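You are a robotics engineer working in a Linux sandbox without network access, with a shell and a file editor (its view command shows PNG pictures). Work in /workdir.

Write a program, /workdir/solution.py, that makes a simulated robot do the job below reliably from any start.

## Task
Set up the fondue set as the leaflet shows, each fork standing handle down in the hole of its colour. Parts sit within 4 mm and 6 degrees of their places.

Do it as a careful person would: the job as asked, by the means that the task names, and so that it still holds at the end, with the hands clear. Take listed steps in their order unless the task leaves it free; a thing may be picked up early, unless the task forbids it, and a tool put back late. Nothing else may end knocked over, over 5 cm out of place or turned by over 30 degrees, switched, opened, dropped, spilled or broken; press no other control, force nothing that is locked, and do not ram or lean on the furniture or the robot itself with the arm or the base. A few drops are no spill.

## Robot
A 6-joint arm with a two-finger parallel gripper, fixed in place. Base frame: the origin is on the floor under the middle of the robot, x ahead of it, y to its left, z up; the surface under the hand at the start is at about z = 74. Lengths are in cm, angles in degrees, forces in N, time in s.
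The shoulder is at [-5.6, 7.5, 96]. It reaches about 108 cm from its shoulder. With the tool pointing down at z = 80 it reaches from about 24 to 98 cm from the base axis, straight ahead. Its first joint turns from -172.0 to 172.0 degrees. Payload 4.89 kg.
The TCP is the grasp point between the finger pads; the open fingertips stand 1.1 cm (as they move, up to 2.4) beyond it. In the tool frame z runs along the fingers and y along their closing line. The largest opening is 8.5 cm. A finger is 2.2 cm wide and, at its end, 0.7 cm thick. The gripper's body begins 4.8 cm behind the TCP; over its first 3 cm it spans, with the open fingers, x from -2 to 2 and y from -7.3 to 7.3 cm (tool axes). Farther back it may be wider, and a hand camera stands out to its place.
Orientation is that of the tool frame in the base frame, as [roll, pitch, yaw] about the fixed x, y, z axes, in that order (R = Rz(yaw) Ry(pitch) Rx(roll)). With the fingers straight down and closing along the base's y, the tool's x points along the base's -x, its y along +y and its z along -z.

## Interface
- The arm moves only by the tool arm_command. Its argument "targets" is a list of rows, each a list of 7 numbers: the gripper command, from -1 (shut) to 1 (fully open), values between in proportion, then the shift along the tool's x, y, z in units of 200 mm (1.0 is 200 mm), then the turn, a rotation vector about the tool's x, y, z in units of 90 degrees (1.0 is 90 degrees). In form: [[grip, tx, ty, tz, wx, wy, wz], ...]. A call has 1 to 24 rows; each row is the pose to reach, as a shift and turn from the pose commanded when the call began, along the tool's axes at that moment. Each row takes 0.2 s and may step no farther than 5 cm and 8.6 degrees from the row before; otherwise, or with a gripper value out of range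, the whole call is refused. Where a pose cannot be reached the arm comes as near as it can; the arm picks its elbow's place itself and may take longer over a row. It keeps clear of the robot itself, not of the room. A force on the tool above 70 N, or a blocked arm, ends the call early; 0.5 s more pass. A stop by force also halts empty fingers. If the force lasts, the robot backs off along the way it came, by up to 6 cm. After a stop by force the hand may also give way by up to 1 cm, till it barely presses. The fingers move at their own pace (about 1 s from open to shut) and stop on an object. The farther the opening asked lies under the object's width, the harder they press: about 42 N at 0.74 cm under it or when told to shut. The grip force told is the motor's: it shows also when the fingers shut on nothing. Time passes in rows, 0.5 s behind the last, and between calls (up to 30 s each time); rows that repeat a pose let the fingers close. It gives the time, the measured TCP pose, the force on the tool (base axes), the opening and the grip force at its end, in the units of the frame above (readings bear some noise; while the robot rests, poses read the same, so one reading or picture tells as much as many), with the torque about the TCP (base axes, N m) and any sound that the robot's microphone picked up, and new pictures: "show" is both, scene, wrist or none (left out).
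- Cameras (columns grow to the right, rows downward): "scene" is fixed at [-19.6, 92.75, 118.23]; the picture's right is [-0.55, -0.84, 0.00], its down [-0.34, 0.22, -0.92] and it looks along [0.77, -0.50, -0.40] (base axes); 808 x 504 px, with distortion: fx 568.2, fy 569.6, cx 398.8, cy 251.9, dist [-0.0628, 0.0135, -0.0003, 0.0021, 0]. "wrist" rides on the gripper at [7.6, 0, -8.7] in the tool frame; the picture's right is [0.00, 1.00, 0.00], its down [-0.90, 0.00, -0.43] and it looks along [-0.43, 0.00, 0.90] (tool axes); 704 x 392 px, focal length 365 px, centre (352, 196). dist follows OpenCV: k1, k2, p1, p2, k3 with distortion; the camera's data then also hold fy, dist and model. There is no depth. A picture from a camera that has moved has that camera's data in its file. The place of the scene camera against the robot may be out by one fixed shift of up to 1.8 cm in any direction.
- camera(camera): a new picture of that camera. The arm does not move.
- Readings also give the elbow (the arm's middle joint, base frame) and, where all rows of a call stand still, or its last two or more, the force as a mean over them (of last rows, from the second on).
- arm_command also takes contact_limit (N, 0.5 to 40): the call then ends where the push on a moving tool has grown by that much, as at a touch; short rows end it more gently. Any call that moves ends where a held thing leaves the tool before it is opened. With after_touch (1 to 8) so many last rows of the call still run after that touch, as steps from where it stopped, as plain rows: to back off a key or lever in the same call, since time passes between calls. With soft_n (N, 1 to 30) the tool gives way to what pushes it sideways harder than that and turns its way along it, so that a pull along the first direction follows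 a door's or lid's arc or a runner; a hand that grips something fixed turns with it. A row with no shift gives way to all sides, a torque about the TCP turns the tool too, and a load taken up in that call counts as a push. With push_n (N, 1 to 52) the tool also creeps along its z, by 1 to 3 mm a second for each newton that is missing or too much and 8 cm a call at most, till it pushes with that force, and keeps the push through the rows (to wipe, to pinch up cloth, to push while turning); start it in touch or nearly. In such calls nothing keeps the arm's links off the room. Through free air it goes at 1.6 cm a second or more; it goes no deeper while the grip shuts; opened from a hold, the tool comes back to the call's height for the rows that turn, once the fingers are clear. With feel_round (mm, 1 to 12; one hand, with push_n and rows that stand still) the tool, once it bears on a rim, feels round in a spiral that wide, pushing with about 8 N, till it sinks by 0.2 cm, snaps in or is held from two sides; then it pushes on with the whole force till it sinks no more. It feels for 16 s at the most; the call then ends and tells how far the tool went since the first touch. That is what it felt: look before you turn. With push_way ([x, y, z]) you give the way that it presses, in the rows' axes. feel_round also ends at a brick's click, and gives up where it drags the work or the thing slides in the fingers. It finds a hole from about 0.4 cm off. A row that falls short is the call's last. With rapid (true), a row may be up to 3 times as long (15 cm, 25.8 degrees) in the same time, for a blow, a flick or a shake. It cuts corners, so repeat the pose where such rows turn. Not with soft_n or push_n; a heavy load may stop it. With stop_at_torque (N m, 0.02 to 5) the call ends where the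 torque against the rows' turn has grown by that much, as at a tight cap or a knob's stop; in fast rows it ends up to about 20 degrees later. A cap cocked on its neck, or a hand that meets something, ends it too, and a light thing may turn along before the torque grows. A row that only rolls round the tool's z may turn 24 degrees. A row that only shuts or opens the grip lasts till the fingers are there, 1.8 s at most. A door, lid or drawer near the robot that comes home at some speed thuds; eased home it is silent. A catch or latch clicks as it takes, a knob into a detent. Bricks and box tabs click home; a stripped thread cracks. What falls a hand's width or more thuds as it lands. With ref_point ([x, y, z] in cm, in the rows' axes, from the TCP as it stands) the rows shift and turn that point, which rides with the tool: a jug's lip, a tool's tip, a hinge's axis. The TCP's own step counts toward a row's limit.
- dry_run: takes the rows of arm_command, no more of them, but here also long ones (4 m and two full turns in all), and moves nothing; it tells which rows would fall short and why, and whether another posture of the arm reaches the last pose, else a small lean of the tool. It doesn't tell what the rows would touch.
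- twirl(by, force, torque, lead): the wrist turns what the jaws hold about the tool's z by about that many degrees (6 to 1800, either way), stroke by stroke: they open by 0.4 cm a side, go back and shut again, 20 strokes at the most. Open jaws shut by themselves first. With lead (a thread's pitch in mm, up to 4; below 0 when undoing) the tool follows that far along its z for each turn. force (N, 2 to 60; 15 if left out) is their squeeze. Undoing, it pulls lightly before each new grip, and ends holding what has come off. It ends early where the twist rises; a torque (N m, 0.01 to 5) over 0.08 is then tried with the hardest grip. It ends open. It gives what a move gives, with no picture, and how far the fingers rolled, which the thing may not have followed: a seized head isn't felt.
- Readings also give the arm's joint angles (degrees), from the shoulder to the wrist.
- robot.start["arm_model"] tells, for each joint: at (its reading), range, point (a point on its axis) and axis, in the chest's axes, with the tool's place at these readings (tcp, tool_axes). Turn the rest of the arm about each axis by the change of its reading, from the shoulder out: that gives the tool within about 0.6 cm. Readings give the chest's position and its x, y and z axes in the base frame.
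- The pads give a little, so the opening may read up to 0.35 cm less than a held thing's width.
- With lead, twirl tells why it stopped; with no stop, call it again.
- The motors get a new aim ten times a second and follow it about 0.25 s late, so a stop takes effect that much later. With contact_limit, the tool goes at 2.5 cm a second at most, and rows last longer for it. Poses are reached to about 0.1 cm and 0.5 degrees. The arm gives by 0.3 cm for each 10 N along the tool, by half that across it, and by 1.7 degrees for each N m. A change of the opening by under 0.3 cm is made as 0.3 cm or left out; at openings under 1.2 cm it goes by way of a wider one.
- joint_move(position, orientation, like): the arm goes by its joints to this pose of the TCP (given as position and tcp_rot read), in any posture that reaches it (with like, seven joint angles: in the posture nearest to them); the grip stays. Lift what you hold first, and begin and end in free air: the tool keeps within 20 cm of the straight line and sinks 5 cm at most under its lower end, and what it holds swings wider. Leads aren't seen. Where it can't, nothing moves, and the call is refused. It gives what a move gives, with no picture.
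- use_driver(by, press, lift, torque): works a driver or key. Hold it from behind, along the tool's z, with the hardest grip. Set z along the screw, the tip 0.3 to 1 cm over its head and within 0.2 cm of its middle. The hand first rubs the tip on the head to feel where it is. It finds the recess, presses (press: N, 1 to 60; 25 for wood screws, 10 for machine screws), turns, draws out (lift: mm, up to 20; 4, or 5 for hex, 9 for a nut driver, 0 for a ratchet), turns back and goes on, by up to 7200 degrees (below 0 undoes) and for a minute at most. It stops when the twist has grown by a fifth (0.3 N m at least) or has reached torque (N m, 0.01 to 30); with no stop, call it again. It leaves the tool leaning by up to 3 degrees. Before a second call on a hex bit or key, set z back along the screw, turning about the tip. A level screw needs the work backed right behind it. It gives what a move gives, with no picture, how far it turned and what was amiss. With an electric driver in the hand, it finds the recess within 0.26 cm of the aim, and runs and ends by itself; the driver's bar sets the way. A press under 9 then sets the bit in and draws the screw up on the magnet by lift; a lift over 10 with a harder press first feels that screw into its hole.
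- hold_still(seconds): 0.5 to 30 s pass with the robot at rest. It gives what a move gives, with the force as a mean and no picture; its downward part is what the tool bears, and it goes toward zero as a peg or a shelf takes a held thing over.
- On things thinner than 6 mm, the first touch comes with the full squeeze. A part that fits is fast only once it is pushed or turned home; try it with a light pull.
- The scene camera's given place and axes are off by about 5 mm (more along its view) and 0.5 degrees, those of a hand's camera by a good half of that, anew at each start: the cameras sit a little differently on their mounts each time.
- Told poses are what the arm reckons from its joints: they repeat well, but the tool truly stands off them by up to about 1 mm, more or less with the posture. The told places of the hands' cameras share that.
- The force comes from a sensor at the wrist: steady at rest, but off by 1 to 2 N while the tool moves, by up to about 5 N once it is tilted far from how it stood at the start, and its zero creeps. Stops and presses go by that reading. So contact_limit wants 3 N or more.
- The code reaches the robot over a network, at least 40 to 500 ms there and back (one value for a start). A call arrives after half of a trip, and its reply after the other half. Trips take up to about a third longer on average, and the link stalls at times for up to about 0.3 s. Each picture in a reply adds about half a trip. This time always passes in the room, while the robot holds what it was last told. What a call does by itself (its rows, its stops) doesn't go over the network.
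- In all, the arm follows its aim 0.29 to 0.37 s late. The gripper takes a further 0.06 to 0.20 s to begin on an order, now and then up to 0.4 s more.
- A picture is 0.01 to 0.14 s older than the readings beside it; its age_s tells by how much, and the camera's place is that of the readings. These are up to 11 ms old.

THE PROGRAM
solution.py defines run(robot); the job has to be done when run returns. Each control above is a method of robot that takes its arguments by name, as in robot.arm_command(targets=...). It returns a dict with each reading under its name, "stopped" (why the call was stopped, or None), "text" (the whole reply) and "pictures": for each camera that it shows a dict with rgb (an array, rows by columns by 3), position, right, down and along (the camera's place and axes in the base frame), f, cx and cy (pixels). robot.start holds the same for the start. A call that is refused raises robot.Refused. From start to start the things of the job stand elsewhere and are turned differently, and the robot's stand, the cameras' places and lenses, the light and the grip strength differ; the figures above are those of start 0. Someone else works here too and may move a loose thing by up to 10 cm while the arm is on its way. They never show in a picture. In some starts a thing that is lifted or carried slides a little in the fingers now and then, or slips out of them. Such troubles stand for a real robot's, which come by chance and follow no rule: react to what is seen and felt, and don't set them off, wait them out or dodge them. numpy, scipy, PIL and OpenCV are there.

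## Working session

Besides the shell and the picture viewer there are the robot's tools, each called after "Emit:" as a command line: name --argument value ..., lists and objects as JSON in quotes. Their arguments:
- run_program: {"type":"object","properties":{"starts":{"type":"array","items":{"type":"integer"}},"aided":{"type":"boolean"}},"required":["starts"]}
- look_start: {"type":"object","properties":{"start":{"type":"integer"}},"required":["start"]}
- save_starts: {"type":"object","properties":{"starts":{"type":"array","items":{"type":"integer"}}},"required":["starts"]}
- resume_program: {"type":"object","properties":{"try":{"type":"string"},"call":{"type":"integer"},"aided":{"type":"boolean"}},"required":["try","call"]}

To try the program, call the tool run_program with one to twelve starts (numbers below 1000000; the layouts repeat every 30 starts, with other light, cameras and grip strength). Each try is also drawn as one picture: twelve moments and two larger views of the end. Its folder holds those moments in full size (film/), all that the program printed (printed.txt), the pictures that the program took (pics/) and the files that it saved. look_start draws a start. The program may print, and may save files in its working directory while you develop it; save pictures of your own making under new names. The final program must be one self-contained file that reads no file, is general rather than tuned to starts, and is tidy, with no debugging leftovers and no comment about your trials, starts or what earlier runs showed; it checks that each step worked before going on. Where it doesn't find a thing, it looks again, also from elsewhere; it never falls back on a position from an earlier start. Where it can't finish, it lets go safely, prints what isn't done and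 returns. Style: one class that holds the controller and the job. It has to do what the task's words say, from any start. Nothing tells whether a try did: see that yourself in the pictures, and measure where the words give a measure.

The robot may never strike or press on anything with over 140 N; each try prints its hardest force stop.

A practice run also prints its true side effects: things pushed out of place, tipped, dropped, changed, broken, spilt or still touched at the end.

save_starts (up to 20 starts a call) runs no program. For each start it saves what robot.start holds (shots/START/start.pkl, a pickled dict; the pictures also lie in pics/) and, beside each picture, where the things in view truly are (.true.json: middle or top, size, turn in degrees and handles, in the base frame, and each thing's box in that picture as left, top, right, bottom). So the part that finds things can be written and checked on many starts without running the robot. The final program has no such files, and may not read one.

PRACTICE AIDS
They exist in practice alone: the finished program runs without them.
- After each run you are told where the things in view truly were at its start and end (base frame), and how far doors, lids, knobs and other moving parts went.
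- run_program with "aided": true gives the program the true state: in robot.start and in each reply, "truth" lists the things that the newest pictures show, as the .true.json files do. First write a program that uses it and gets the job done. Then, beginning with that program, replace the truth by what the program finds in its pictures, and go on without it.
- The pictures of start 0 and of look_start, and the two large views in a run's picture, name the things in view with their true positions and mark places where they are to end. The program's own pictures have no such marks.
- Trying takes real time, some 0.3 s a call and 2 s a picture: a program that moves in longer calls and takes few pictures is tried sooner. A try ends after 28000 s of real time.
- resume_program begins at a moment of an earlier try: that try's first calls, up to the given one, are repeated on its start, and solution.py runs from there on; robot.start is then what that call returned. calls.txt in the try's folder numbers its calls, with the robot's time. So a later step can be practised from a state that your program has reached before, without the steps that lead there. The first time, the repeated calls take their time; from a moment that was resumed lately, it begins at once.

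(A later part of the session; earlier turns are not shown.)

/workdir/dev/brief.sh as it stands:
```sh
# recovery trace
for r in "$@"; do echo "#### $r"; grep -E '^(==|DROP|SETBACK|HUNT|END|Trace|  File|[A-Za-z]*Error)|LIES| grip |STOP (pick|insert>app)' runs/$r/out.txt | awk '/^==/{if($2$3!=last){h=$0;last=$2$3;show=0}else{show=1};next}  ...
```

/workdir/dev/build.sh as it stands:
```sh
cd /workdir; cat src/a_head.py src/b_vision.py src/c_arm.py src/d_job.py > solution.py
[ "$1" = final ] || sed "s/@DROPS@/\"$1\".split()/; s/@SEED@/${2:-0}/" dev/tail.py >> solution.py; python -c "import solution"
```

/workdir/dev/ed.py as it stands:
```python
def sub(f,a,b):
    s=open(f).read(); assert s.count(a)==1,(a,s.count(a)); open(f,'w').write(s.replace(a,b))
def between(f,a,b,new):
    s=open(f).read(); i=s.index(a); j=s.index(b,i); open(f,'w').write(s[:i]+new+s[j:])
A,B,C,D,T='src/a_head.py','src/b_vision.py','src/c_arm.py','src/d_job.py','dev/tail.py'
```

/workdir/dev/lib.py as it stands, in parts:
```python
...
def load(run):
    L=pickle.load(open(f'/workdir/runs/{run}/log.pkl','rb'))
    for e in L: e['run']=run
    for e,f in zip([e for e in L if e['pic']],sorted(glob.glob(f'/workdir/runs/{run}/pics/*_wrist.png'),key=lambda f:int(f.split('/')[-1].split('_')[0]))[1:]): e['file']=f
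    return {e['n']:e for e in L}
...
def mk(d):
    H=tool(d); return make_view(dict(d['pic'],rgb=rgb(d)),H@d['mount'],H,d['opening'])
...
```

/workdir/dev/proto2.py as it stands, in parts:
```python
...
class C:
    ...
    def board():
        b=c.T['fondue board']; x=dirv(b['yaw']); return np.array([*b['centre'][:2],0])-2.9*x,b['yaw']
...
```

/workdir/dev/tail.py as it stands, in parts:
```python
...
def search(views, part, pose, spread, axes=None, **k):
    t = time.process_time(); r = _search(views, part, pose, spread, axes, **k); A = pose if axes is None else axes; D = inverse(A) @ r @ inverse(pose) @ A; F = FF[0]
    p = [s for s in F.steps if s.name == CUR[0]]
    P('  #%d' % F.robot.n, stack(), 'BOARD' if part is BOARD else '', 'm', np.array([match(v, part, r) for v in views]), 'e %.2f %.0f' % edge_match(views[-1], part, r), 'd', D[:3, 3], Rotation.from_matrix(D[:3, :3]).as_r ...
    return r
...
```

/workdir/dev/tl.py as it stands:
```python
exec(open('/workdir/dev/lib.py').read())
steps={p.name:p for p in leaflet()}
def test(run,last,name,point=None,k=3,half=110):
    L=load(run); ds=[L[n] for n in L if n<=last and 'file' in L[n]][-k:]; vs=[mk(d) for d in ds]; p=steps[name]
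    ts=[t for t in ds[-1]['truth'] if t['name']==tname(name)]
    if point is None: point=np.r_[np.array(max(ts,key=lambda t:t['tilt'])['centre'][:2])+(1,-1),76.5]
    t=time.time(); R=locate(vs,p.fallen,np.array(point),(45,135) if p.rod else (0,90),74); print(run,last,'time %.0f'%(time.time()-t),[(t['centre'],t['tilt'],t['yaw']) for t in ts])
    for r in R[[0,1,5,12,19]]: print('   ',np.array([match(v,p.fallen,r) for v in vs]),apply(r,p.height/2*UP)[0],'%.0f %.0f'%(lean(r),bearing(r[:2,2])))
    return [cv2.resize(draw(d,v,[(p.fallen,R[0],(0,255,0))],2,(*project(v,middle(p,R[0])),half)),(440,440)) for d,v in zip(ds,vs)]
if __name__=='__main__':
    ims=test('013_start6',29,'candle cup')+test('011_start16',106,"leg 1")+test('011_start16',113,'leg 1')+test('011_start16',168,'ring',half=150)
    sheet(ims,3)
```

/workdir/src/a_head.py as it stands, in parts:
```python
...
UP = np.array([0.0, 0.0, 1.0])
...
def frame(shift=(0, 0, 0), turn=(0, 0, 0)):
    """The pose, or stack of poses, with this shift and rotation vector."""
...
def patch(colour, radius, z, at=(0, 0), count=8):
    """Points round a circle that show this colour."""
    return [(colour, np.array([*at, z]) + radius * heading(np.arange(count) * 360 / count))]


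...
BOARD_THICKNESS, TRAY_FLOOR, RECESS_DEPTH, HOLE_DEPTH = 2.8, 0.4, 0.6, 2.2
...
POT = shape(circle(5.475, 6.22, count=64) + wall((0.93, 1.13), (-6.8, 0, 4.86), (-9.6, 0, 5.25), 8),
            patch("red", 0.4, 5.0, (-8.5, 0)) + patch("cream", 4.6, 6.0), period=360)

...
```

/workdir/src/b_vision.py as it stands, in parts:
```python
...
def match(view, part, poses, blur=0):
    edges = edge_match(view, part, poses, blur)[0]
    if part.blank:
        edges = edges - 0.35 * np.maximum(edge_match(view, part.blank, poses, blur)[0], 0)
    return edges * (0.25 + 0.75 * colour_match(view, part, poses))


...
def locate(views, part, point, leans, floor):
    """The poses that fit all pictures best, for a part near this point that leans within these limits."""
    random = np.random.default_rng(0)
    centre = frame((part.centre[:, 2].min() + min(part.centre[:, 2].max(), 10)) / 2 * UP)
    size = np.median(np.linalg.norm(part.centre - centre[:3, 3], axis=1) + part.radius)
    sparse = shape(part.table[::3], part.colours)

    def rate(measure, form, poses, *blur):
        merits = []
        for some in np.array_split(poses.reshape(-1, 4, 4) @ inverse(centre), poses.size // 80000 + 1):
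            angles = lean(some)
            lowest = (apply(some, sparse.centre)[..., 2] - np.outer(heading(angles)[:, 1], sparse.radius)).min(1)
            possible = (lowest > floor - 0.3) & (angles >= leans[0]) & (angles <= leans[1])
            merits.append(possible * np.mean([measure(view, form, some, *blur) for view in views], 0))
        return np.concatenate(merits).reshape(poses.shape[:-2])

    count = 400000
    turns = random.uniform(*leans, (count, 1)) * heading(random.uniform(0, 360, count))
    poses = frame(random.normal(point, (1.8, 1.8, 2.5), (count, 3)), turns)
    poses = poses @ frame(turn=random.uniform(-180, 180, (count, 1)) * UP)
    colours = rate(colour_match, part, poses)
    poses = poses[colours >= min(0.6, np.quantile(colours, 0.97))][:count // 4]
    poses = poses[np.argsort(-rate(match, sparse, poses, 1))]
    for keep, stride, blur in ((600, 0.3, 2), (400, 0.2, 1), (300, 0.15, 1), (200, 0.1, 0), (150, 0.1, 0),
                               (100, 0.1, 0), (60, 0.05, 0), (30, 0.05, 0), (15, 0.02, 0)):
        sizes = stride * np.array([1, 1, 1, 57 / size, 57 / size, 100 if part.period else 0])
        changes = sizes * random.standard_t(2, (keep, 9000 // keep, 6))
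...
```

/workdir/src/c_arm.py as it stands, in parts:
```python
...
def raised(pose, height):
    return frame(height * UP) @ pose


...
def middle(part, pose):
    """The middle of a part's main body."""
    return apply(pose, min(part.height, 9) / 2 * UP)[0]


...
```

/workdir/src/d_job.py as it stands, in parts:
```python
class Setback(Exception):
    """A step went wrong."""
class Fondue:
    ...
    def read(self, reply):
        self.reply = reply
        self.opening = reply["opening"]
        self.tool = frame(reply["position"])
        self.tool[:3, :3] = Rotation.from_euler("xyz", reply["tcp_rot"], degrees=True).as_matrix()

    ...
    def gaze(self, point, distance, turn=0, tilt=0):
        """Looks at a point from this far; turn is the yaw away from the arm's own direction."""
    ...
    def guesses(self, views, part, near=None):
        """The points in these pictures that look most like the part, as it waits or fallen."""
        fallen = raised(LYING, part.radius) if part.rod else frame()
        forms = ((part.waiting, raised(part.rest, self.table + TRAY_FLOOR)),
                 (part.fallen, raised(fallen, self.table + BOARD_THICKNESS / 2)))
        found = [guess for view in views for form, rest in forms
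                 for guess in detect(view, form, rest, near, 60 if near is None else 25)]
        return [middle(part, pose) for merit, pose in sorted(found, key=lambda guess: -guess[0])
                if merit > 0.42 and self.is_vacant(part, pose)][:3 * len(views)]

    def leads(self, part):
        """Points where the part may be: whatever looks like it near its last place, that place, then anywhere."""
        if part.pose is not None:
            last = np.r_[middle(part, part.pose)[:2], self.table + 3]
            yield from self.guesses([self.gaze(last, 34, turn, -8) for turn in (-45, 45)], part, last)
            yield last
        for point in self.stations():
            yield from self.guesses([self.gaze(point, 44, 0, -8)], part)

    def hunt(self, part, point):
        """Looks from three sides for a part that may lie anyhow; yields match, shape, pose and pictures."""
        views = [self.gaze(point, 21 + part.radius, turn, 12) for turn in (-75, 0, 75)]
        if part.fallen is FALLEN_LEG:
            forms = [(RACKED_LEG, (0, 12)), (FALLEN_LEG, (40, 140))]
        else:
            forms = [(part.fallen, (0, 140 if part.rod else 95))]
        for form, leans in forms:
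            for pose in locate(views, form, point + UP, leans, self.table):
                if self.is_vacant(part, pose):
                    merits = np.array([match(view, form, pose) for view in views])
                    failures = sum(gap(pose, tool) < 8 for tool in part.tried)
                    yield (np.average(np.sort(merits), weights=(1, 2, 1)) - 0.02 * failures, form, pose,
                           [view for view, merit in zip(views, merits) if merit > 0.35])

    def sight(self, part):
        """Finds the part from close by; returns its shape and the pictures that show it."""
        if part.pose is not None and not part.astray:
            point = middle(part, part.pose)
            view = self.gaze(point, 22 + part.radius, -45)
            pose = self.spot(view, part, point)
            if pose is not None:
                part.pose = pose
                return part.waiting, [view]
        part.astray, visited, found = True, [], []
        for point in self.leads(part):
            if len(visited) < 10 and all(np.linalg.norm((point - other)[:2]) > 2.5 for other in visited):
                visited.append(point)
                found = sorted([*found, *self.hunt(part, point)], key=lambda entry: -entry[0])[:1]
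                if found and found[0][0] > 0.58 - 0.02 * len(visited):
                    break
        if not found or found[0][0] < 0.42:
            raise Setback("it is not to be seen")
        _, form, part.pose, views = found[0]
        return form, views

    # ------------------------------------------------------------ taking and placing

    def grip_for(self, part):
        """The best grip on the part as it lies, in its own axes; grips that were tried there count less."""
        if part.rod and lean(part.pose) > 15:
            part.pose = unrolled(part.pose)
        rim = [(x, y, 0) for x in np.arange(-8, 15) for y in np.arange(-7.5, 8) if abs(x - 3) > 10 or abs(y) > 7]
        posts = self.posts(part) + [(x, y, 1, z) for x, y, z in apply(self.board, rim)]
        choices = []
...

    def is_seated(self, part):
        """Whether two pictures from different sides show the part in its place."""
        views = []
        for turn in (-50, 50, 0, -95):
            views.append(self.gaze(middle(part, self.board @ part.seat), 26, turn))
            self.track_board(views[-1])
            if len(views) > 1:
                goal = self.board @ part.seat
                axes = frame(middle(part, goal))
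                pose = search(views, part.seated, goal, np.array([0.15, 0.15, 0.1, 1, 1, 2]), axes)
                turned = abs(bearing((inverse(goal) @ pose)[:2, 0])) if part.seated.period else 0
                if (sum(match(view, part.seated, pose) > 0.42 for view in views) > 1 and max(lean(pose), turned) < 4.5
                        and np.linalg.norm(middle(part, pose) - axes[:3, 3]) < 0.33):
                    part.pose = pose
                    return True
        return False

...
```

View /tmp/a.png

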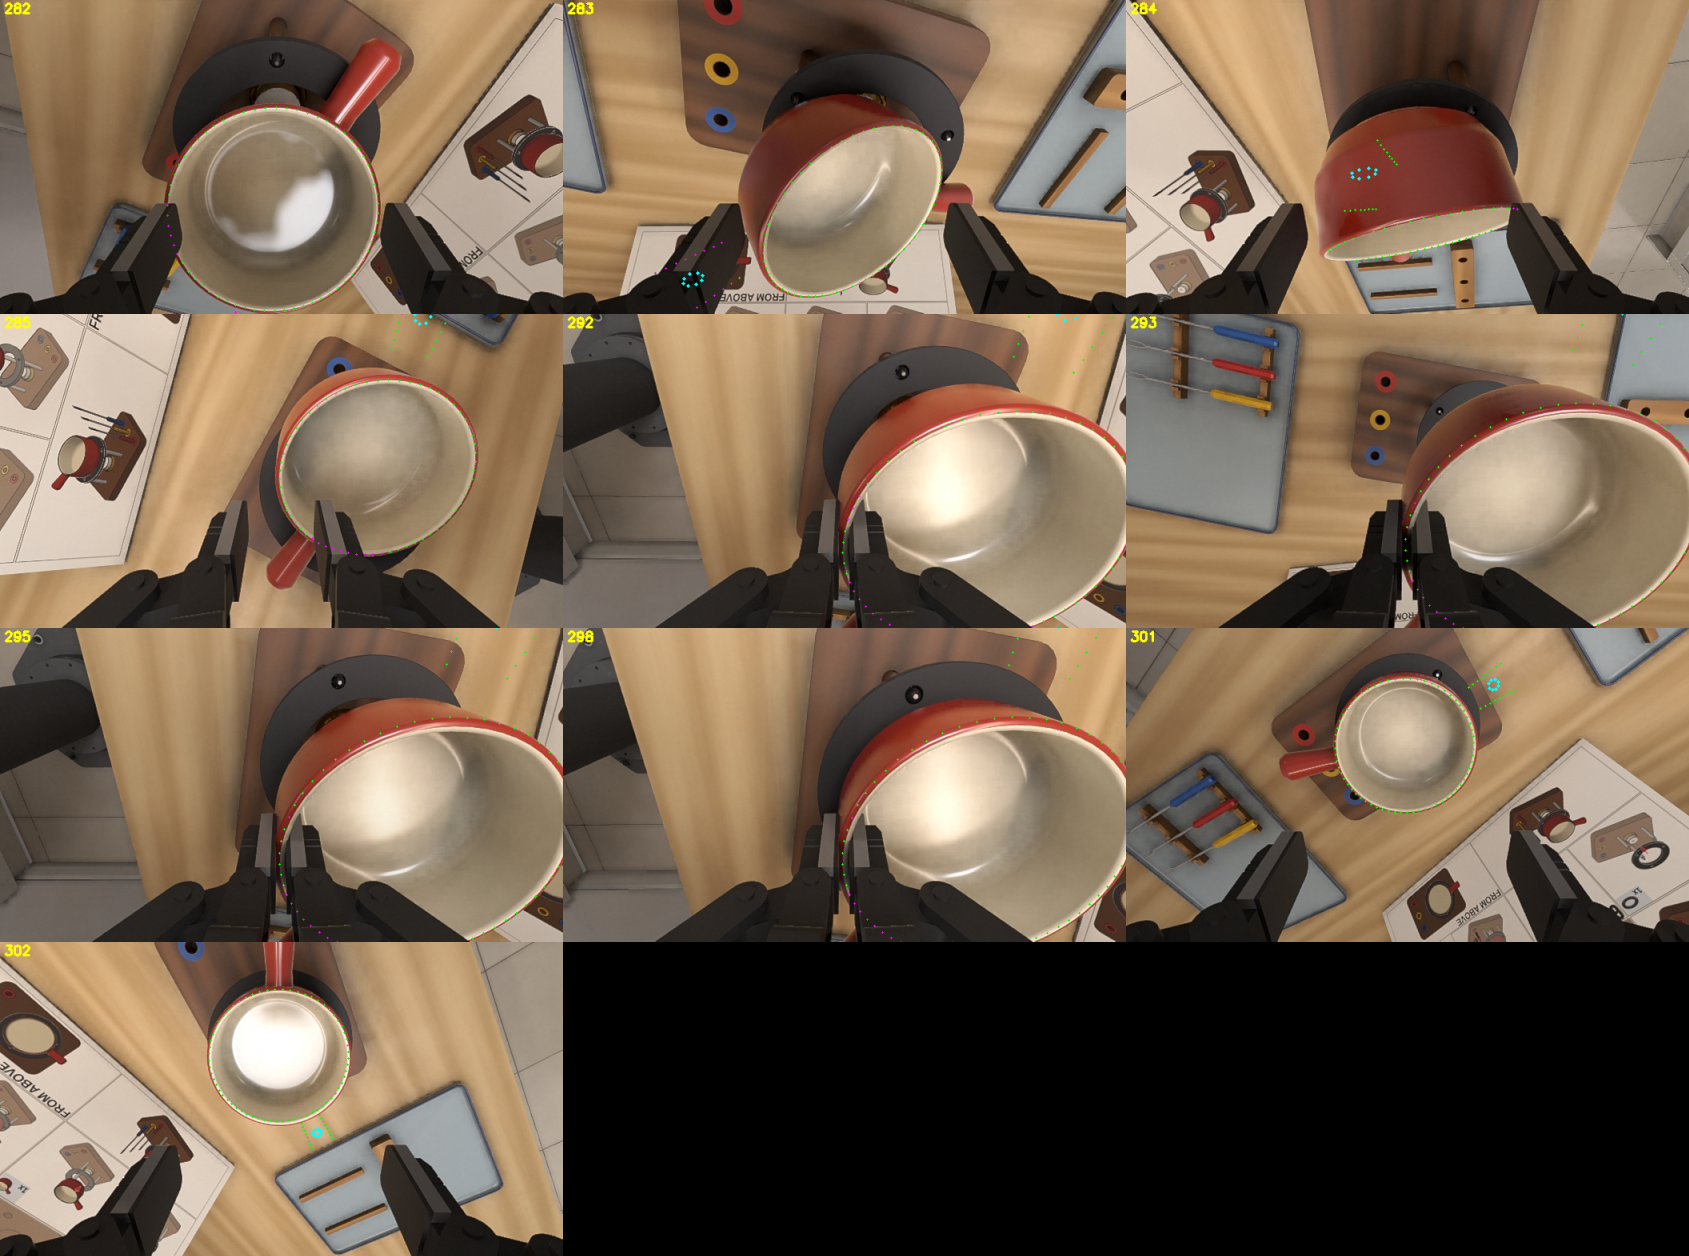

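```bash
cd /workdir && python - <<'E'
exec(open('dev/ed.py').read())
sub(A,'''            patch("red", 0.4, 5.0, (-8.5, 0)) + patch("cream", 4.6, 6.0), period=360)''','''            patch("red", 0.4, 5.0, (-8.5, 0), count=12) + patch("red", 0.4, 4.9, (-7.4, 0))
            + patch("cream", 4.6, 6.0, count=5), period=360)''')
sub(B,"    centre = frame((part.centre[:, 2].min() + min(part.centre[:, 2].max(), 10)) / 2 * UP)","    centre = frame(min(part.centre[:, 2].max(), 10) / 2 * UP)")
sub(B,"random.normal(point, (1.8, 1.8, 2.5), (count, 3))","random.normal(point, (1.8, 1.8, 2 + size / 5), (count, 3))")
sub(D,'''                 (part.fallen, raised(fallen, self.table + BOARD_THICKNESS / 2)))
''','''                 (part.fallen, raised(fallen, self.table + BOARD_THICKNESS / 2)),
                 (part.seated, frame((self.board[2, 3] + part.seat[2, 3]) * UP)))
''')
sub(D,'''        """The points in these pictures that look most like the part, as it waits or fallen."""''','''        """The points in these pictures that look most like the part: as it waits, fallen, or as high as its seat."""''')
sub(D,'''            last = np.r_[middle(part, part.pose)[:2], self.table + 3]
''','''            last = middle(part, part.pose)
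            last[2] = self.table + 2 if part.rod else max(self.table + 2, last[2] - 4)
''')
sub(D,"self.gaze(point, 21 + part.radius, turn, 12)","self.gaze(point, 20 + 2 * part.radius, turn, 12)")
between(D,"        part.astray, visited, found = True","    # ------------------------------------------------------------ taking",'''        part.astray, visited, found = True, [], []
        for point in self.leads(part):
            while len(visited) < 12 and all(np.linalg.norm(point - other) > 3 for other in visited):
                visited.append(point)
                for find in sorted(self.hunt(part, point), key=lambda find: -find[0])[:1]:
                    if find[0] > 0.42:
                        found.append(find)
                        point = middle(part, find[2])
            if any(find[0] > 0.58 - 0.02 * len(visited) for find in found):
                break
        if not found:
            raise Setback("it is not to be seen")
        _, form, part.pose, views = max(found, key=lambda find: find[0])
        return form, views

''')
E
cat > /tmp/t.py <<'E'
exec(open('/workdir/dev/tl.py').read().split("if __name__")[0].replace("R[[0,1,5,12,19]]","R[[0,3,10]]"))
test('016_start19',284,'pot',(41.9,55,84)); test('016_start18',260,'pot',(62,26,77)); test('016_start19',219,'ring',(38.5,57.6,77))
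L=load('016_start19')
for n in (301,302):
    d=L[n]; print(match(mk(d),POT,d['board']@frame(6.6*UP)))
L=load('016_start18')
for n in L:
    d=L[n]
    if 'file' in d and d['cur']=='pot' and 'is_seated' in d['where']: print(n,match(mk(d),POT,search([mk(d)],POT,d['board']@frame(6.6*UP),np.array([.15,.15,.1,1,1,2]))))
E
python /tmp/t.py; sh dev/build.sh "cup tea ring pot fork" 3
```

```text
016_start19 284 time 11 [([42.3, 55.2, 86.5], 30, -63.0)]
    [0.52 0.55 0.68] [43.25 53.3  87.51] 30 148
    [0.51 0.54 0.64] [43.34 53.37 87.46] 31 150
    [ 0.78  0.55 -0.03] [41.71 53.16 87.46] 68 42
016_start18 260 time 10 [([62.1, 28.9, 78.2], 14, -62.0)]
    [0.96 0.96 0.75] [63.19 26.75 77.91] 13 9
    [0.94 0.93 0.71] [63.12 26.67 78.  ] 15 16
    [0.9  0.94 0.73] [63.22 26.83 77.8 ] 11 3
016_start19 219 time 16 [([38.6, 57.6, 78.3], 14, -58.0)]
    [0.9  0.88 0.77] [38.52 57.63 78.19] 14 126
    [0.9  0.88 0.77] [38.53 57.62 78.2 ] 14 127
    [0.9  0.88 0.76] [38.55 57.62 78.17] 15 126
0.30023606539831077
0.2904006253032951
276 0.9242190596551966
277 0.6816909053313933
```

Emit:
run_program --starts '[21,22,24]' --aided true

```text
start 21: the program ran to its end; ended at 1077 s after 360 calls; force stops 0; side effects: none; picture: runs/017_start21/film.png
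truly, at the start (base frame, cm): fondue board middle [47.4, 49.4, 75.4], turned -51.0 degrees; stand leg middle [21.0, 73.5, 79.4], turned -62.0 degrees; stand leg middle [23.8, 68.2, 79.4], turned -62.0 degrees; stand leg middle [26.6, 62.9, 79.4], turned -62.0 degrees; candle cup middle [14.4, 68.9, 75.2], turned -62.0 degrees; tea light middle [19.1, 60.0, 75.2], turned -62.0 degrees; pot ring middle [32.6, 72.9, 75.7], turned -62.0 degrees; fondue pot middle [76.1, 29.9, 77.6], turned -50.0 degrees; red fondue fork middle [64.1, 20.1, 76.0], turned 132.0 degrees; yellow fondue fork middle [67.1, 22.7, 76.0], turned 132.0 degrees; blue fondue fork middle [61.0, 17.5, 76.0], turned 132.0 degrees; burner tray middle [25.5, 69.1, 75.0], turned -62.0 degrees
truly, at the end (base frame, cm): fondue board middle [47.5, 49.4, 75.4], turned -51.0 degrees; stand leg middle [46.5, 46.0, 79.6], turned -82.0 degrees; stand leg middle [50.1, 55.4, 79.6], turned -99.0 degrees; stand leg middle [40.1, 53.8, 79.6], turned -113.0 degrees; candle cup middle [45.5, 51.8, 77.0], turned -124.0 degrees; tea light middle [45.5, 51.7, 77.9], turned 117.0 degrees; pot ring middle [45.6, 51.7, 83.8], turned -171.0 degrees; fondue pot middle [44.0, 53.6, 86.6], turned -51.0 degrees; red fondue fork middle [49.1, 39.4, 84.2], turned -141.0 degrees; yellow fondue fork middle [53.0, 42.5, 84.2], turned 128.0 degrees; blue fondue fork middle [56.9, 45.7, 84.2], turned -96.0 degrees; pot tray middle [72.0, 26.2, 75.1], turned -50.0 degrees; fondue set leaflet middle [72.6, 71.0, 87.3], turned -51.0 degrees; burner tray middle [25.5, 69.1, 75.0], turned -62.0 degrees
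candle cup: it slipped out of the fingers
tea light: it slipped out of the fingers
tea light: it lies so that it can't be gripped
tea light: it can't be stood up in this grip
ring: it slipped out of the fingers
pot: it slipped out of the fingers
blue fork: it slipped out of the fingers
yellow fork: it slipped out of the fingers
red fork: it slipped out of the fingers
The fondue set is set up.

start 22: the program ran to its end; ended at 1523 s after 415 calls; force stops 0; side effects: none; picture: runs/017_start22/film.png
truly, at the start (base frame, cm): fondue board middle [52.2, 45.7, 75.4], turned -44.0 degrees; stand leg middle [22.2, 65.2, 79.4], turned -22.0 degrees; stand leg middle [27.7, 62.9, 79.4], turned -22.0 degrees; stand leg middle [33.3, 60.6, 79.4], turned -22.0 degrees; candle cup middle [20.1, 57.4, 75.2], turned -22.0 degrees; tea light middle [29.3, 53.6, 75.2], turned -22.0 degrees; pot ring middle [31.5, 72.2, 75.7], turned -22.0 degrees; fondue pot middle [79.9, 24.0, 77.6], turned -67.0 degrees; red fondue fork middle [65.5, 18.2, 76.0], turned 115.0 degrees; yellow fondue fork middle [69.2, 19.8, 76.0], turned 115.0 degrees; blue fondue fork middle [61.9, 16.6, 76.0], turned 115.0 degrees; burner tray middle [28.5, 64.8, 75.0], turned -22.0 degrees; green napkin middle [5.9, 97.2, 76.0], its own corners [[1.8, 88.0, 74.1], [-2.0, 99.4, 74.0], [1.7, 98.2, 76.9], [19.9, 96.4, 74.1]], 25% lying open
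truly, at the end (base frame, cm): fondue board middle [52.2, 45.7, 75.4], turned -44.0 degrees; stand leg middle [51.7, 42.2, 79.6], turned -36.0 degrees; stand leg middle [54.0, 52.0, 79.6], turned -6.0 degrees; stand leg middle [44.4, 49.1, 79.6], turned -20.0 degrees; candle cup middle [50.0, 47.7, 77.0], turned -15.0 degrees; tea light middle [50.0, 47.7, 77.9], turned 35.0 degrees; pot ring middle [50.1, 47.8, 83.8], turned 76.0 degrees; fondue pot middle [48.3, 49.5, 86.6], turned -44.0 degrees; red fondue fork middle [55.2, 36.0, 84.2], turned 179.0 degrees; yellow fondue fork middle [58.6, 39.6, 84.2], turned -179.0 degrees; blue fondue fork middle [63.7, 26.5, 75.7], turned -147.0 degrees; pot tray middle [73.6, 21.4, 75.1], turned -67.0 degrees; fondue set leaflet middle [72.2, 67.2, 87.3], turned -47.0 degrees
candle cup: it slipped out of the fingers
tea light: it slipped out of the fingers
ring: it slipped out of the fingers
pot: it slipped out of the fingers
pot: it lies so that it can't be gripped
blue fork: it slipped out of the fingers
blue fork: the fingers met something
blue fork: the fingers met something
blue fork: the fingers met something
blue fork: the fingers met something
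blue fork: the fingers met something
yellow fork: it slipped out of the fingers
red fork: it slipped out of the fingers
red fork: the fingers met something
Not done: blue fork

start 24: the program ran to its end; ended at 1430 s after 409 calls; force stops 0; side effects: none; picture: runs/017_start24/film.png
truly, at the start (base frame, cm): fondue board middle [36.8, 45.1, 75.4], turned -53.0 degrees; stand leg middle [7.7, 68.7, 79.4], turned -34.0 degrees; stand leg middle [12.7, 65.3, 79.4], turned -34.0 degrees; stand leg middle [17.7, 62.0, 79.4], turned -34.0 degrees; candle cup middle [4.1, 61.4, 75.2], turned -34.0 degrees; tea light middle [12.5, 55.9, 75.2], turned -34.0 degrees; pot ring middle [18.3, 73.7, 75.7], turned -34.0 degrees; fondue pot middle [64.0, 25.2, 77.6], turned -50.0 degrees; red fondue fork middle [52.0, 15.4, 76.0], turned 132.0 degrees; yellow fondue fork middle [55.1, 18.0, 76.0], turned 132.0 degrees; blue fondue fork middle [49.0, 12.8, 76.0], turned 132.0 degrees; burner tray middle [13.8, 67.0, 75.0], turned -34.0 degrees
truly, at the end (base frame, cm): fondue board middle [36.8, 45.1, 75.4], turned -53.0 degrees; stand leg middle [35.7, 41.7, 79.6], turned -71.0 degrees; stand leg middle [39.7, 51.0, 79.6], turned -101.0 degrees; stand leg middle [29.7, 49.8, 79.6], turned -117.0 degrees; candle cup middle [35.0, 47.5, 77.0], turned -82.0 degrees; tea light middle [34.9, 47.4, 77.9], turned -58.0 degrees; pot ring middle [35.1, 47.6, 83.8], turned -173.0 degrees; fondue pot middle [60.3, 33.0, 77.6], turned -19.0 degrees; red fondue fork middle [38.1, 35.0, 84.2], turned 172.0 degrees; yellow fondue fork middle [42.1, 38.1, 84.2], turned 172.0 degrees; blue fondue fork middle [46.1, 41.1, 84.2], turned 127.0 degrees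; pot tray middle [58.8, 20.5, 75.1], turned -50.0 degrees; fondue set leaflet middle [59.6, 67.6, 87.3], turned -41.0 degrees
candle cup: it slipped out of the fingers
tea light: it slipped out of the fingers
tea light: it slipped out of the fingers
ring: it slipped out of the fingers
pot: it slipped out of the fingers
pot: it lies so that it can't be gripped
pot: it lies so that it can't be gripped
pot: it lies so that it can't be gripped
pot: it lies so that it can't be gripped
pot: it lies so that it can't be gripped
blue fork: it slipped out of the fingers
blue fork: the arm was stopped on its way
blue fork: the arm was stopped on its way
blue fork: it can't be stood up in this grip
yellow fork: it slipped out of the fingers
red fork: it slipped out of the fingers
Not done: pot
```

```bash
cd /workdir && sh dev/brief.sh $(ls runs | tail -3) | grep -v "STOP pick.*changed b" | grep -v "carry it slipped"
```

```text
#### 017_start21
== candle cup t 50.4 # 12
 LIES [(([-8.7, -1.6, 0.7]), 0)]
HUNT #28 [39. 57.24 76.67] 0.94 [0.96 0.94 0.91] err [-0.03 -0.08 0.06] lean 1.1/0 yaw 141.4/-111.0 lean 1 to 140 10s
 #28 grip hand [51. -0. -1.] in part [0. 0. 3.] rel 0
== tea light t 151.8 # 45
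 LIES [(([-10.5, -4.5, -0.9]), 90)]
HUNT #63 [40.38 54.33 77.59] 0.47 [0.67 0.44] err [-0.04 -0.11 -0.02] lean 89.6/90 yaw -61.5/-152.0 lean 90 to 119 5s
HUNT #66 [35.36 56.89 75.88] 0.56 [0.67 0.64] err [ 0.03 -0.16 0.04] lean 91.0/90 yaw -61.6/-152.0 lean 91 to 118 5s
SETBACK tea light #66 pick>grip_for it lies so that it can't be gripped
 LIES [(([-10.5, -4.6, -0.9]), 90)]
HUNT #74 [35.43 56.84 76.04] 0.58 [0.73 0.66] err [ 0.02 -0.14 0.07] lean 90.9/90 yaw -62.3/-152.0 lean 91 to 118 5s
 #74 grip hand [-63. 41. 2.] in part [-1.5 0.9 2.5] rel 50
SETBACK tea light #84 pick>check_hold it can't be stood up in this grip
 LIES [(([-23.1, -15.5, -1.6]), 0)]
HUNT #96 [18.96 59.9 75.44] 0.89 [0.88 0.91 0.95] err [-0.03 -0.08 0.09] lean 2.2/0 yaw 121.8/103.0 lean 2 to -77 6s
 #96 grip hand [32. 1. 2.] in part [0. 0. 3.3] rel 0
== ring t 515.5 # 167
 LIES [(([-18.4, 2.5, -1.2]), 2)]
HUNT #186 [35.95 67.44 75.88] 0.86 [0.86 0.9 0.88] err [-0.04 -0.11 0.03] lean 1.8/2 yaw -170.2/-50.0 lean 2 to -47 16s
 #186 grip hand [190. 1. -2.] in part [-0. -5.7 2.5] rel 0
== pot t 626.9 # 204
 LIES [(([39.1, 8.8, 0.7]), 0)]
HUNT #220 [78.82 25.39 77.62] 0.92 [0.98 0.96 0.84] err [-0.05 -0.11 -0.07] lean 0.2/0 yaw -30.8/-31.0 lean 0 to 180 9s
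 #220 grip hand [59. 0. -0.] in part [ 5.4 -0. 6.4] rel 0
== blue fork t 731.0 # 241
 LIES [(([29.3, -9. , -1.2]), 86)]
HUNT #261 [60.8 20.21 76.06] 0.64 [0.5 0.7 0.75] err [-0.07 -0.01 -0.16] lean 88.6/86 yaw -35.9/-121.0 lean 89 to 144 9s
 #261 grip hand [-36. 24. -0.] in part [1.4 0. 6.5] rel 65
== yellow fork t 850.6 # 283
 LIES [(([36.2, -0.7, -0.9]), 90)]
HUNT #300 [64.23 26.76 76.08] 0.76 [0.9 0.76 0.7 ] err [-0.07 -0.12 0.09] lean 89.7/90 yaw 131.4/131.0 lean 90 to -49 10s
 #300 grip hand [131. 25. 0.] in part [1.4 0. 5.5] rel 65
== red fork t 963.9 # 321
 LIES [(([36.2, -6.9, -0.6]), 88)]
HUNT #341 [61.66 24.07 76.05] 0.74 [0.85 0.79 0.61] err [-0.07 -0.05 0.04] lean 88.5/88 yaw 102.3/12.0 lean 88 to -78 10s
 #341 grip hand [90. 24. -0.] in part [1.4 0.1 6.4] rel 66
END t 1077.2 calls 360 cpu 141.946518365
#### 017_start22
== candle cup t 43.6 # 10
 LIES [(([-28.4, -13.6, -1.6]), 0)]
HUNT #27 [19.93 57.48 75.8 ] 0.94 [0.94 0.96 0.96] err [0.02 0. 0.08] lean 0.4/0 yaw -158.7/-26.0 lean 0 to 102 9s
 #27 grip hand [36. -0. -0.] in part [0. 0. 3.] rel 0
== tea light t 153.6 # 42
 LIES [(([-4.3, -1.6, 0.8]), 0)]
HUNT #63 [45.75 49.59 78.09] 0.92 [0.89 0.94 0.93] err [-0.03 -0.01 0.06] lean 0.7/0 yaw 85.6/-32.0 lean 1 to -13 6s
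 #63 grip hand [-19. -1. -0.] in part [0. 0. 3.3] rel 0
== ring t 424.5 # 136
 LIES [(([-16.3, 5.4, -1.4]), 9)]
HUNT #153 [41.78 63.03 75.22] 0.85 [0.82 0.87 0.85] err [-0.09 0.01 -0.02] lean 9.3/9 yaw 75.7/-45.0 lean 9 to -4 17s
 #153 grip hand [-45. -7. -6.] in part [-4.9 2.8 2.5] rel 0
== pot t 544.7 # 170
 LIES [(([-0.8, 0. , 9.5]), 26)]
HUNT #191 [50.55 47.41 86.52] 0.78 [0.83 0.76 0.76] err [-2.31 -0.04 2.22] lean 90.3/26 yaw -130.1/-44.0 lean 90 to 50 10s
HUNT #194 [48.66 47.04 89.78] 0.86 [0.91 0.83 0.84] err [-1.94 -0.31 2.25] lean 89.4/26 yaw -128.0/-44.0 lean 89 to 52 10s
SETBACK pot #194 pick>grip_for it lies so that it can't be gripped
 LIES [(([-0.8, 0. , 9.5]), 26)]
HUNT #202 [50.5 47.35 86.51] 0.76 [0.78 0.89 0.59] err [ 0.03 0.05 -0.09] lean 25.3/26 yaw -44.4/-44.0 lean 25 to 138 9s
 #202 grip hand [ 46. 1. -25.] in part [ 5.4 -0. 6.4] rel 0
== blue fork t 729.0 # 219
 LIES [(([24.5, -6.2, -1.2]), 86)]
HUNT #237 [65.91 22.31 75.94] 0.59 [0.53 0.64 0.63] err [ 0.04 0.02 -0.05] lean 85.9/86 yaw -59.2/-153.0 lean 86 to 121 9s
 #237 grip hand [-59. 21. 0.] in part [1.4 0. 6.5] rel 65
SETBACK blue fork #241 pick the fingers met something
 LIES [(([24.5, -6.2, -1.2]), 86)]
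HUNT #249 [65.86 22.26 76.18] 0.58 [0.55 0.65 0.64] err [0.04 0.01 0.02] lean 85.3/86 yaw -59.1/-153.0 lean 85 to 121 10s
 #249 grip hand [-59. 20. -0.] in part [1.4 0. 5.5] rel 65
SETBACK blue fork #253 pick the fingers met something
 LIES [(([24.5, -6.2, -1.1]), 86)]
HUNT #261 [66.09 22.04 75.69] 0.55 [0.51 0.65 0.66] err [ 0.06 0.05 -0.07] lean 86.5/86 yaw -59.3/-153.0 lean 87 to 121 10s
 #277 grip hand [-59. 22. 0.] in part [1.4 0. 6.5] rel 65
SETBACK blue fork #281 pick the fingers met something
 LIES [(([24.6, -6.2, -1.2]), 86)]
HUNT #289 [65.94 22.27 76.01] 0.51 [0.47 0.61 0.66] err [0.05 0.03 0.08] lean 85.4/86 yaw -59.4/-153.0 lean 85 to 121 10s
 #305 grip hand [-59. 20. 0.] in part [1.4 0. 5.5] rel 65
SETBACK blue fork #309 pick the fingers met something
 LIES [(([24.5, -6.2, -1.1]), 86)]
HUNT #317 [66.12 22.02 75.83] 0.52 [0.53 0.66 0.64] err [ 0.02 0.06 -0.01] lean 86.1/86 yaw -59.3/-153.0 lean 86 to 121 10s
 #333 grip hand [-59. -24. -0.] in part [1.5 0. 4.5] rel 110
SETBACK blue fork #337 pick the fingers met something
== yellow fork t 1251.5 # 339
 LIES [(([28.1, -6.9, -0.5]), 81)]
HUNT #356 [70.56 22.24 76.01] 0.68 [0.66 0.69 0.73] err [-0. 0.05 0.04] lean 81.1/81 yaw -14.1/-113.0 lean 81 to 166 10s
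 #356 grip hand [-14. 16. -0.] in part [1.4 0. 6.5] rel 65
== red fork t 1364.0 # 371
 LIES [(([ 33.6, -11.6, -0.6]), 87)]
HUNT #388 [69.78 19.88 75.76] 0.70 [0.78 0.6 0.71] err [-0.02 -0.03 -0.01] lean 88.2/87 yaw 47.7/-46.0 lean 88 to -132 10s
 #388 grip hand [48. 23. -0.] in part [1.4 0. 6.5] rel 65
SETBACK red fork #391 pick the fingers met something
 LIES [(([ 33.6, -11.6, -0.6]), 87)]
HUNT #399 [69.8 19.95 75.85] 0.69 [0.77 0.62 0.73] err [ 0.04 0.01 -0.01] lean 88.3/87 yaw 47.6/-46.0 lean 88 to -132 10s
 #399 grip hand [48. 23. 0.] in part [1.4 0. 5.5] rel 65
END t 1523.3 calls 415 cpu 215.699537657
#### 017_start24
== candle cup t 66.5 # 15
 LIES [(([-29.6, -16.2, -1.7]), 0)]
HUNT #31 [ 4.17 61.39 75.5 ] 0.95 [0.97 0.97 0.97] err [-0.06 0.01 0.07] lean 0.9/0 yaw -57.1/-68.0 lean 1 to 108 8s
 #31 grip hand [48. -0. -1.] in part [ 0. -0. 3.] rel 0
== tea light t 183.6 # 52
 LIES [(([-17. , -10. , -1.2]), 12)]
HUNT #68 [16.64 55.18 75.2 ] 0.92 [0.89 0.97 0.94] err [-0.03 -0.04 0.08] lean 12.7/12 yaw 4.5/-73.0 lean 13 to 146 6s
 #68 grip hand [ 78. -5. -12.] in part [-0. -0. 3.3] rel 0
 #75 STOP carry  20: the held thing left the tool; t [33.76 48.32 84.34] F [0.3, 0.4, -0.3] op 3.23
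 LIES [(([-4.3, -1.6, 0.7]), 0)]
HUNT #87 [31.11 49.86 77.48] 0.94 [0.94 0.94 0.93] err [ 0. -0.06 0.08] lean 1.7/0 yaw -51.9/-117.0 lean 2 to -127 6s
 #87 grip hand [-22. 0. 2.] in part [-0. -0. 3.3] rel 0
== ring t 522.0 # 163
 LIES [(([-31.2, 3. , -1.1]), 0)]
HUNT #180 [18.53 74.18 75.74] 0.87 [0.88 0.9 0.89] err [-0.02 -0.01 -0. ] lean 0.1/0 yaw -159.2/-39.0 lean 0 to 20 16s
 #180 grip hand [201. 0. -0.] in part [-0. -5.7 2.5] rel 0
== pot t 649.1 # 201
 LIES [(([18.5, 7.2, 0.5]), 10)]
HUNT #217 [52.52 35.17 77.84] 0.89 [0.91 0.82 0.92] err [-1.47 -0.18 1.86] lean 79.4/10 yaw -144.7/-64.0 lean 79 to 35 10s
SETBACK pot #217 pick>grip_for it lies so that it can't be gripped
 LIES [(([18.4, 7.2, 0.5]), 10)]
HUNT #225 [52.69 35.32 78.04] 0.88 [0.91 0.8 0.91] err [-1.55 -0.24 2.02] lean 85.4/10 yaw -146.7/-64.0 lean 85 to 33 10s
SETBACK pot #225 pick>grip_for it lies so that it can't be gripped
 LIES [(([18.4, 7.2, 0.5]), 10)]
HUNT #233 [52.43 35.16 78.45] 0.87 [0.91 0.82 0.88] err [-1.55 -0.28 1.91] lean 85.6/10 yaw -147.1/-64.0 lean 86 to 33 10s
SETBACK pot #233 pick>grip_for it lies so that it can't be gripped
 LIES [(([18.5, 7.2, 0.5]), 10)]
HUNT #241 [52.73 35.23 77.76] 0.88 [0.94 0.79 0.89] err [-1.66 -0.22 2.23] lean 88.9/10 yaw -148.4/-64.0 lean 89 to 32 10s
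SETBACK pot #241 pick>grip_for it lies so that it can't be gripped
 LIES [(([18.5, 7.2, 0.5]), 10)]
HUNT #249 [52.71 35.31 77.98] 0.87 [0.92 0.74 0.91] err [-1.46 -0.23 2.3 ] lean 90.6/10 yaw -146.8/-64.0 lean 91 to 33 10s
SETBACK pot #249 pick>grip_for it lies so that it can't be gripped
== blue fork t 875.0 # 251
 LIES [(([ 33.3, -14.9, -1.6]), 103)]
HUNT #271 [47.22 14.88 75.92] 0.74 [0.81 0.65 0.79] err [-0.03 -0. -0. ] lean 102.5/103 yaw 35.8/40.0 lean 102 to -144 10s
 #271 grip hand [36. 37. 0.] in part [1.4 0. 6.5] rel 65
 #272 STOP pick>travel REACH 16 (row 16: the arm would meet the robot's body; short by 3.3 cm and 6.0 degrees) joints allow a tur [42.44 11.49 85.39] F [-0.5, -0.4, 2.2] op 2.77
SETBACK blue fork #272 pick the arm was stopped on its way
 LIES [(([ 33.3, -14.8, -1.6]), 103)]
HUNT #280 [47.24 14.9 76.27] 0.72 [0.79 0.69 0.79] err [-0.02 -0.01 0.05] lean 102.5/103 yaw 35.7/40.0 lean 103 to -144 9s
 #280 grip hand [36. 38. 0.] in part [1.4 0. 5.5] rel 65
 #281 STOP pick>travel REACH 15 (row 15: the arm would meet the robot's body; short by 2.7 cm and 5.0 degrees) joints allow a tur [43.2 12.07 84.99] F [-0.4, 0.1, 1.9] op 2.81
SETBACK blue fork #281 pick the arm was stopped on its way
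 LIES [(([ 33.2, -14.9, -1.7]), 103)]
HUNT #289 [47.19 14.86 76.29] 0.70 [0.81 0.68 0.78] err [-0. -0.01 0.04] lean 102.4/103 yaw 35.7/40.0 lean 102 to -144 10s
 #289 grip hand [36. -8. 0.] in part [1.5 0. 4.5] rel 110
SETBACK blue fork #296 pick>check_hold it can't be stood up in this grip
 LIES [(([36.2, -9.6, -0.9]), 90)]
HUNT #306 [45.71 16.6 76. ] 0.70 [0.84 0.79 0.69] err [-0.03 -0.04 0.07] lean 90.0/90 yaw 131.2/130.0 lean 90 to -49 10s
 #306 grip hand [131. 25. 0.] in part [1.4 0. 5.5] rel 65
== yellow fork t 1173.2 # 331
 LIES [(([26.4, 0.5, -1.7]), 88)]
HUNT #352 [53.82 22.37 75.79] 0.69 [0.63 0.73 0.73] err [-0.03 0.02 0.03] lean 89.6/88 yaw -57.5/-149.0 lean 90 to 122 10s
 #352 grip hand [-58. 25. 0.] in part [1.4 0. 6.5] rel 65
== red fork t 1300.7 # 370
 LIES [(([ 27.7, -18.8, -2.2]), 90)]
HUNT #390 [41.37 12.31 76.11] 0.72 [0.64 0.72 0.8 ] err [-0.07 -0.07 0.02] lean 90.1/90 yaw -25.8/-116.0 lean 90 to 154 10s
 #390 grip hand [-26. 25. 0.] in part [1.4 0. 6.5] rel 65
END t 1430.1 calls 409 cpu 219.35275571
```

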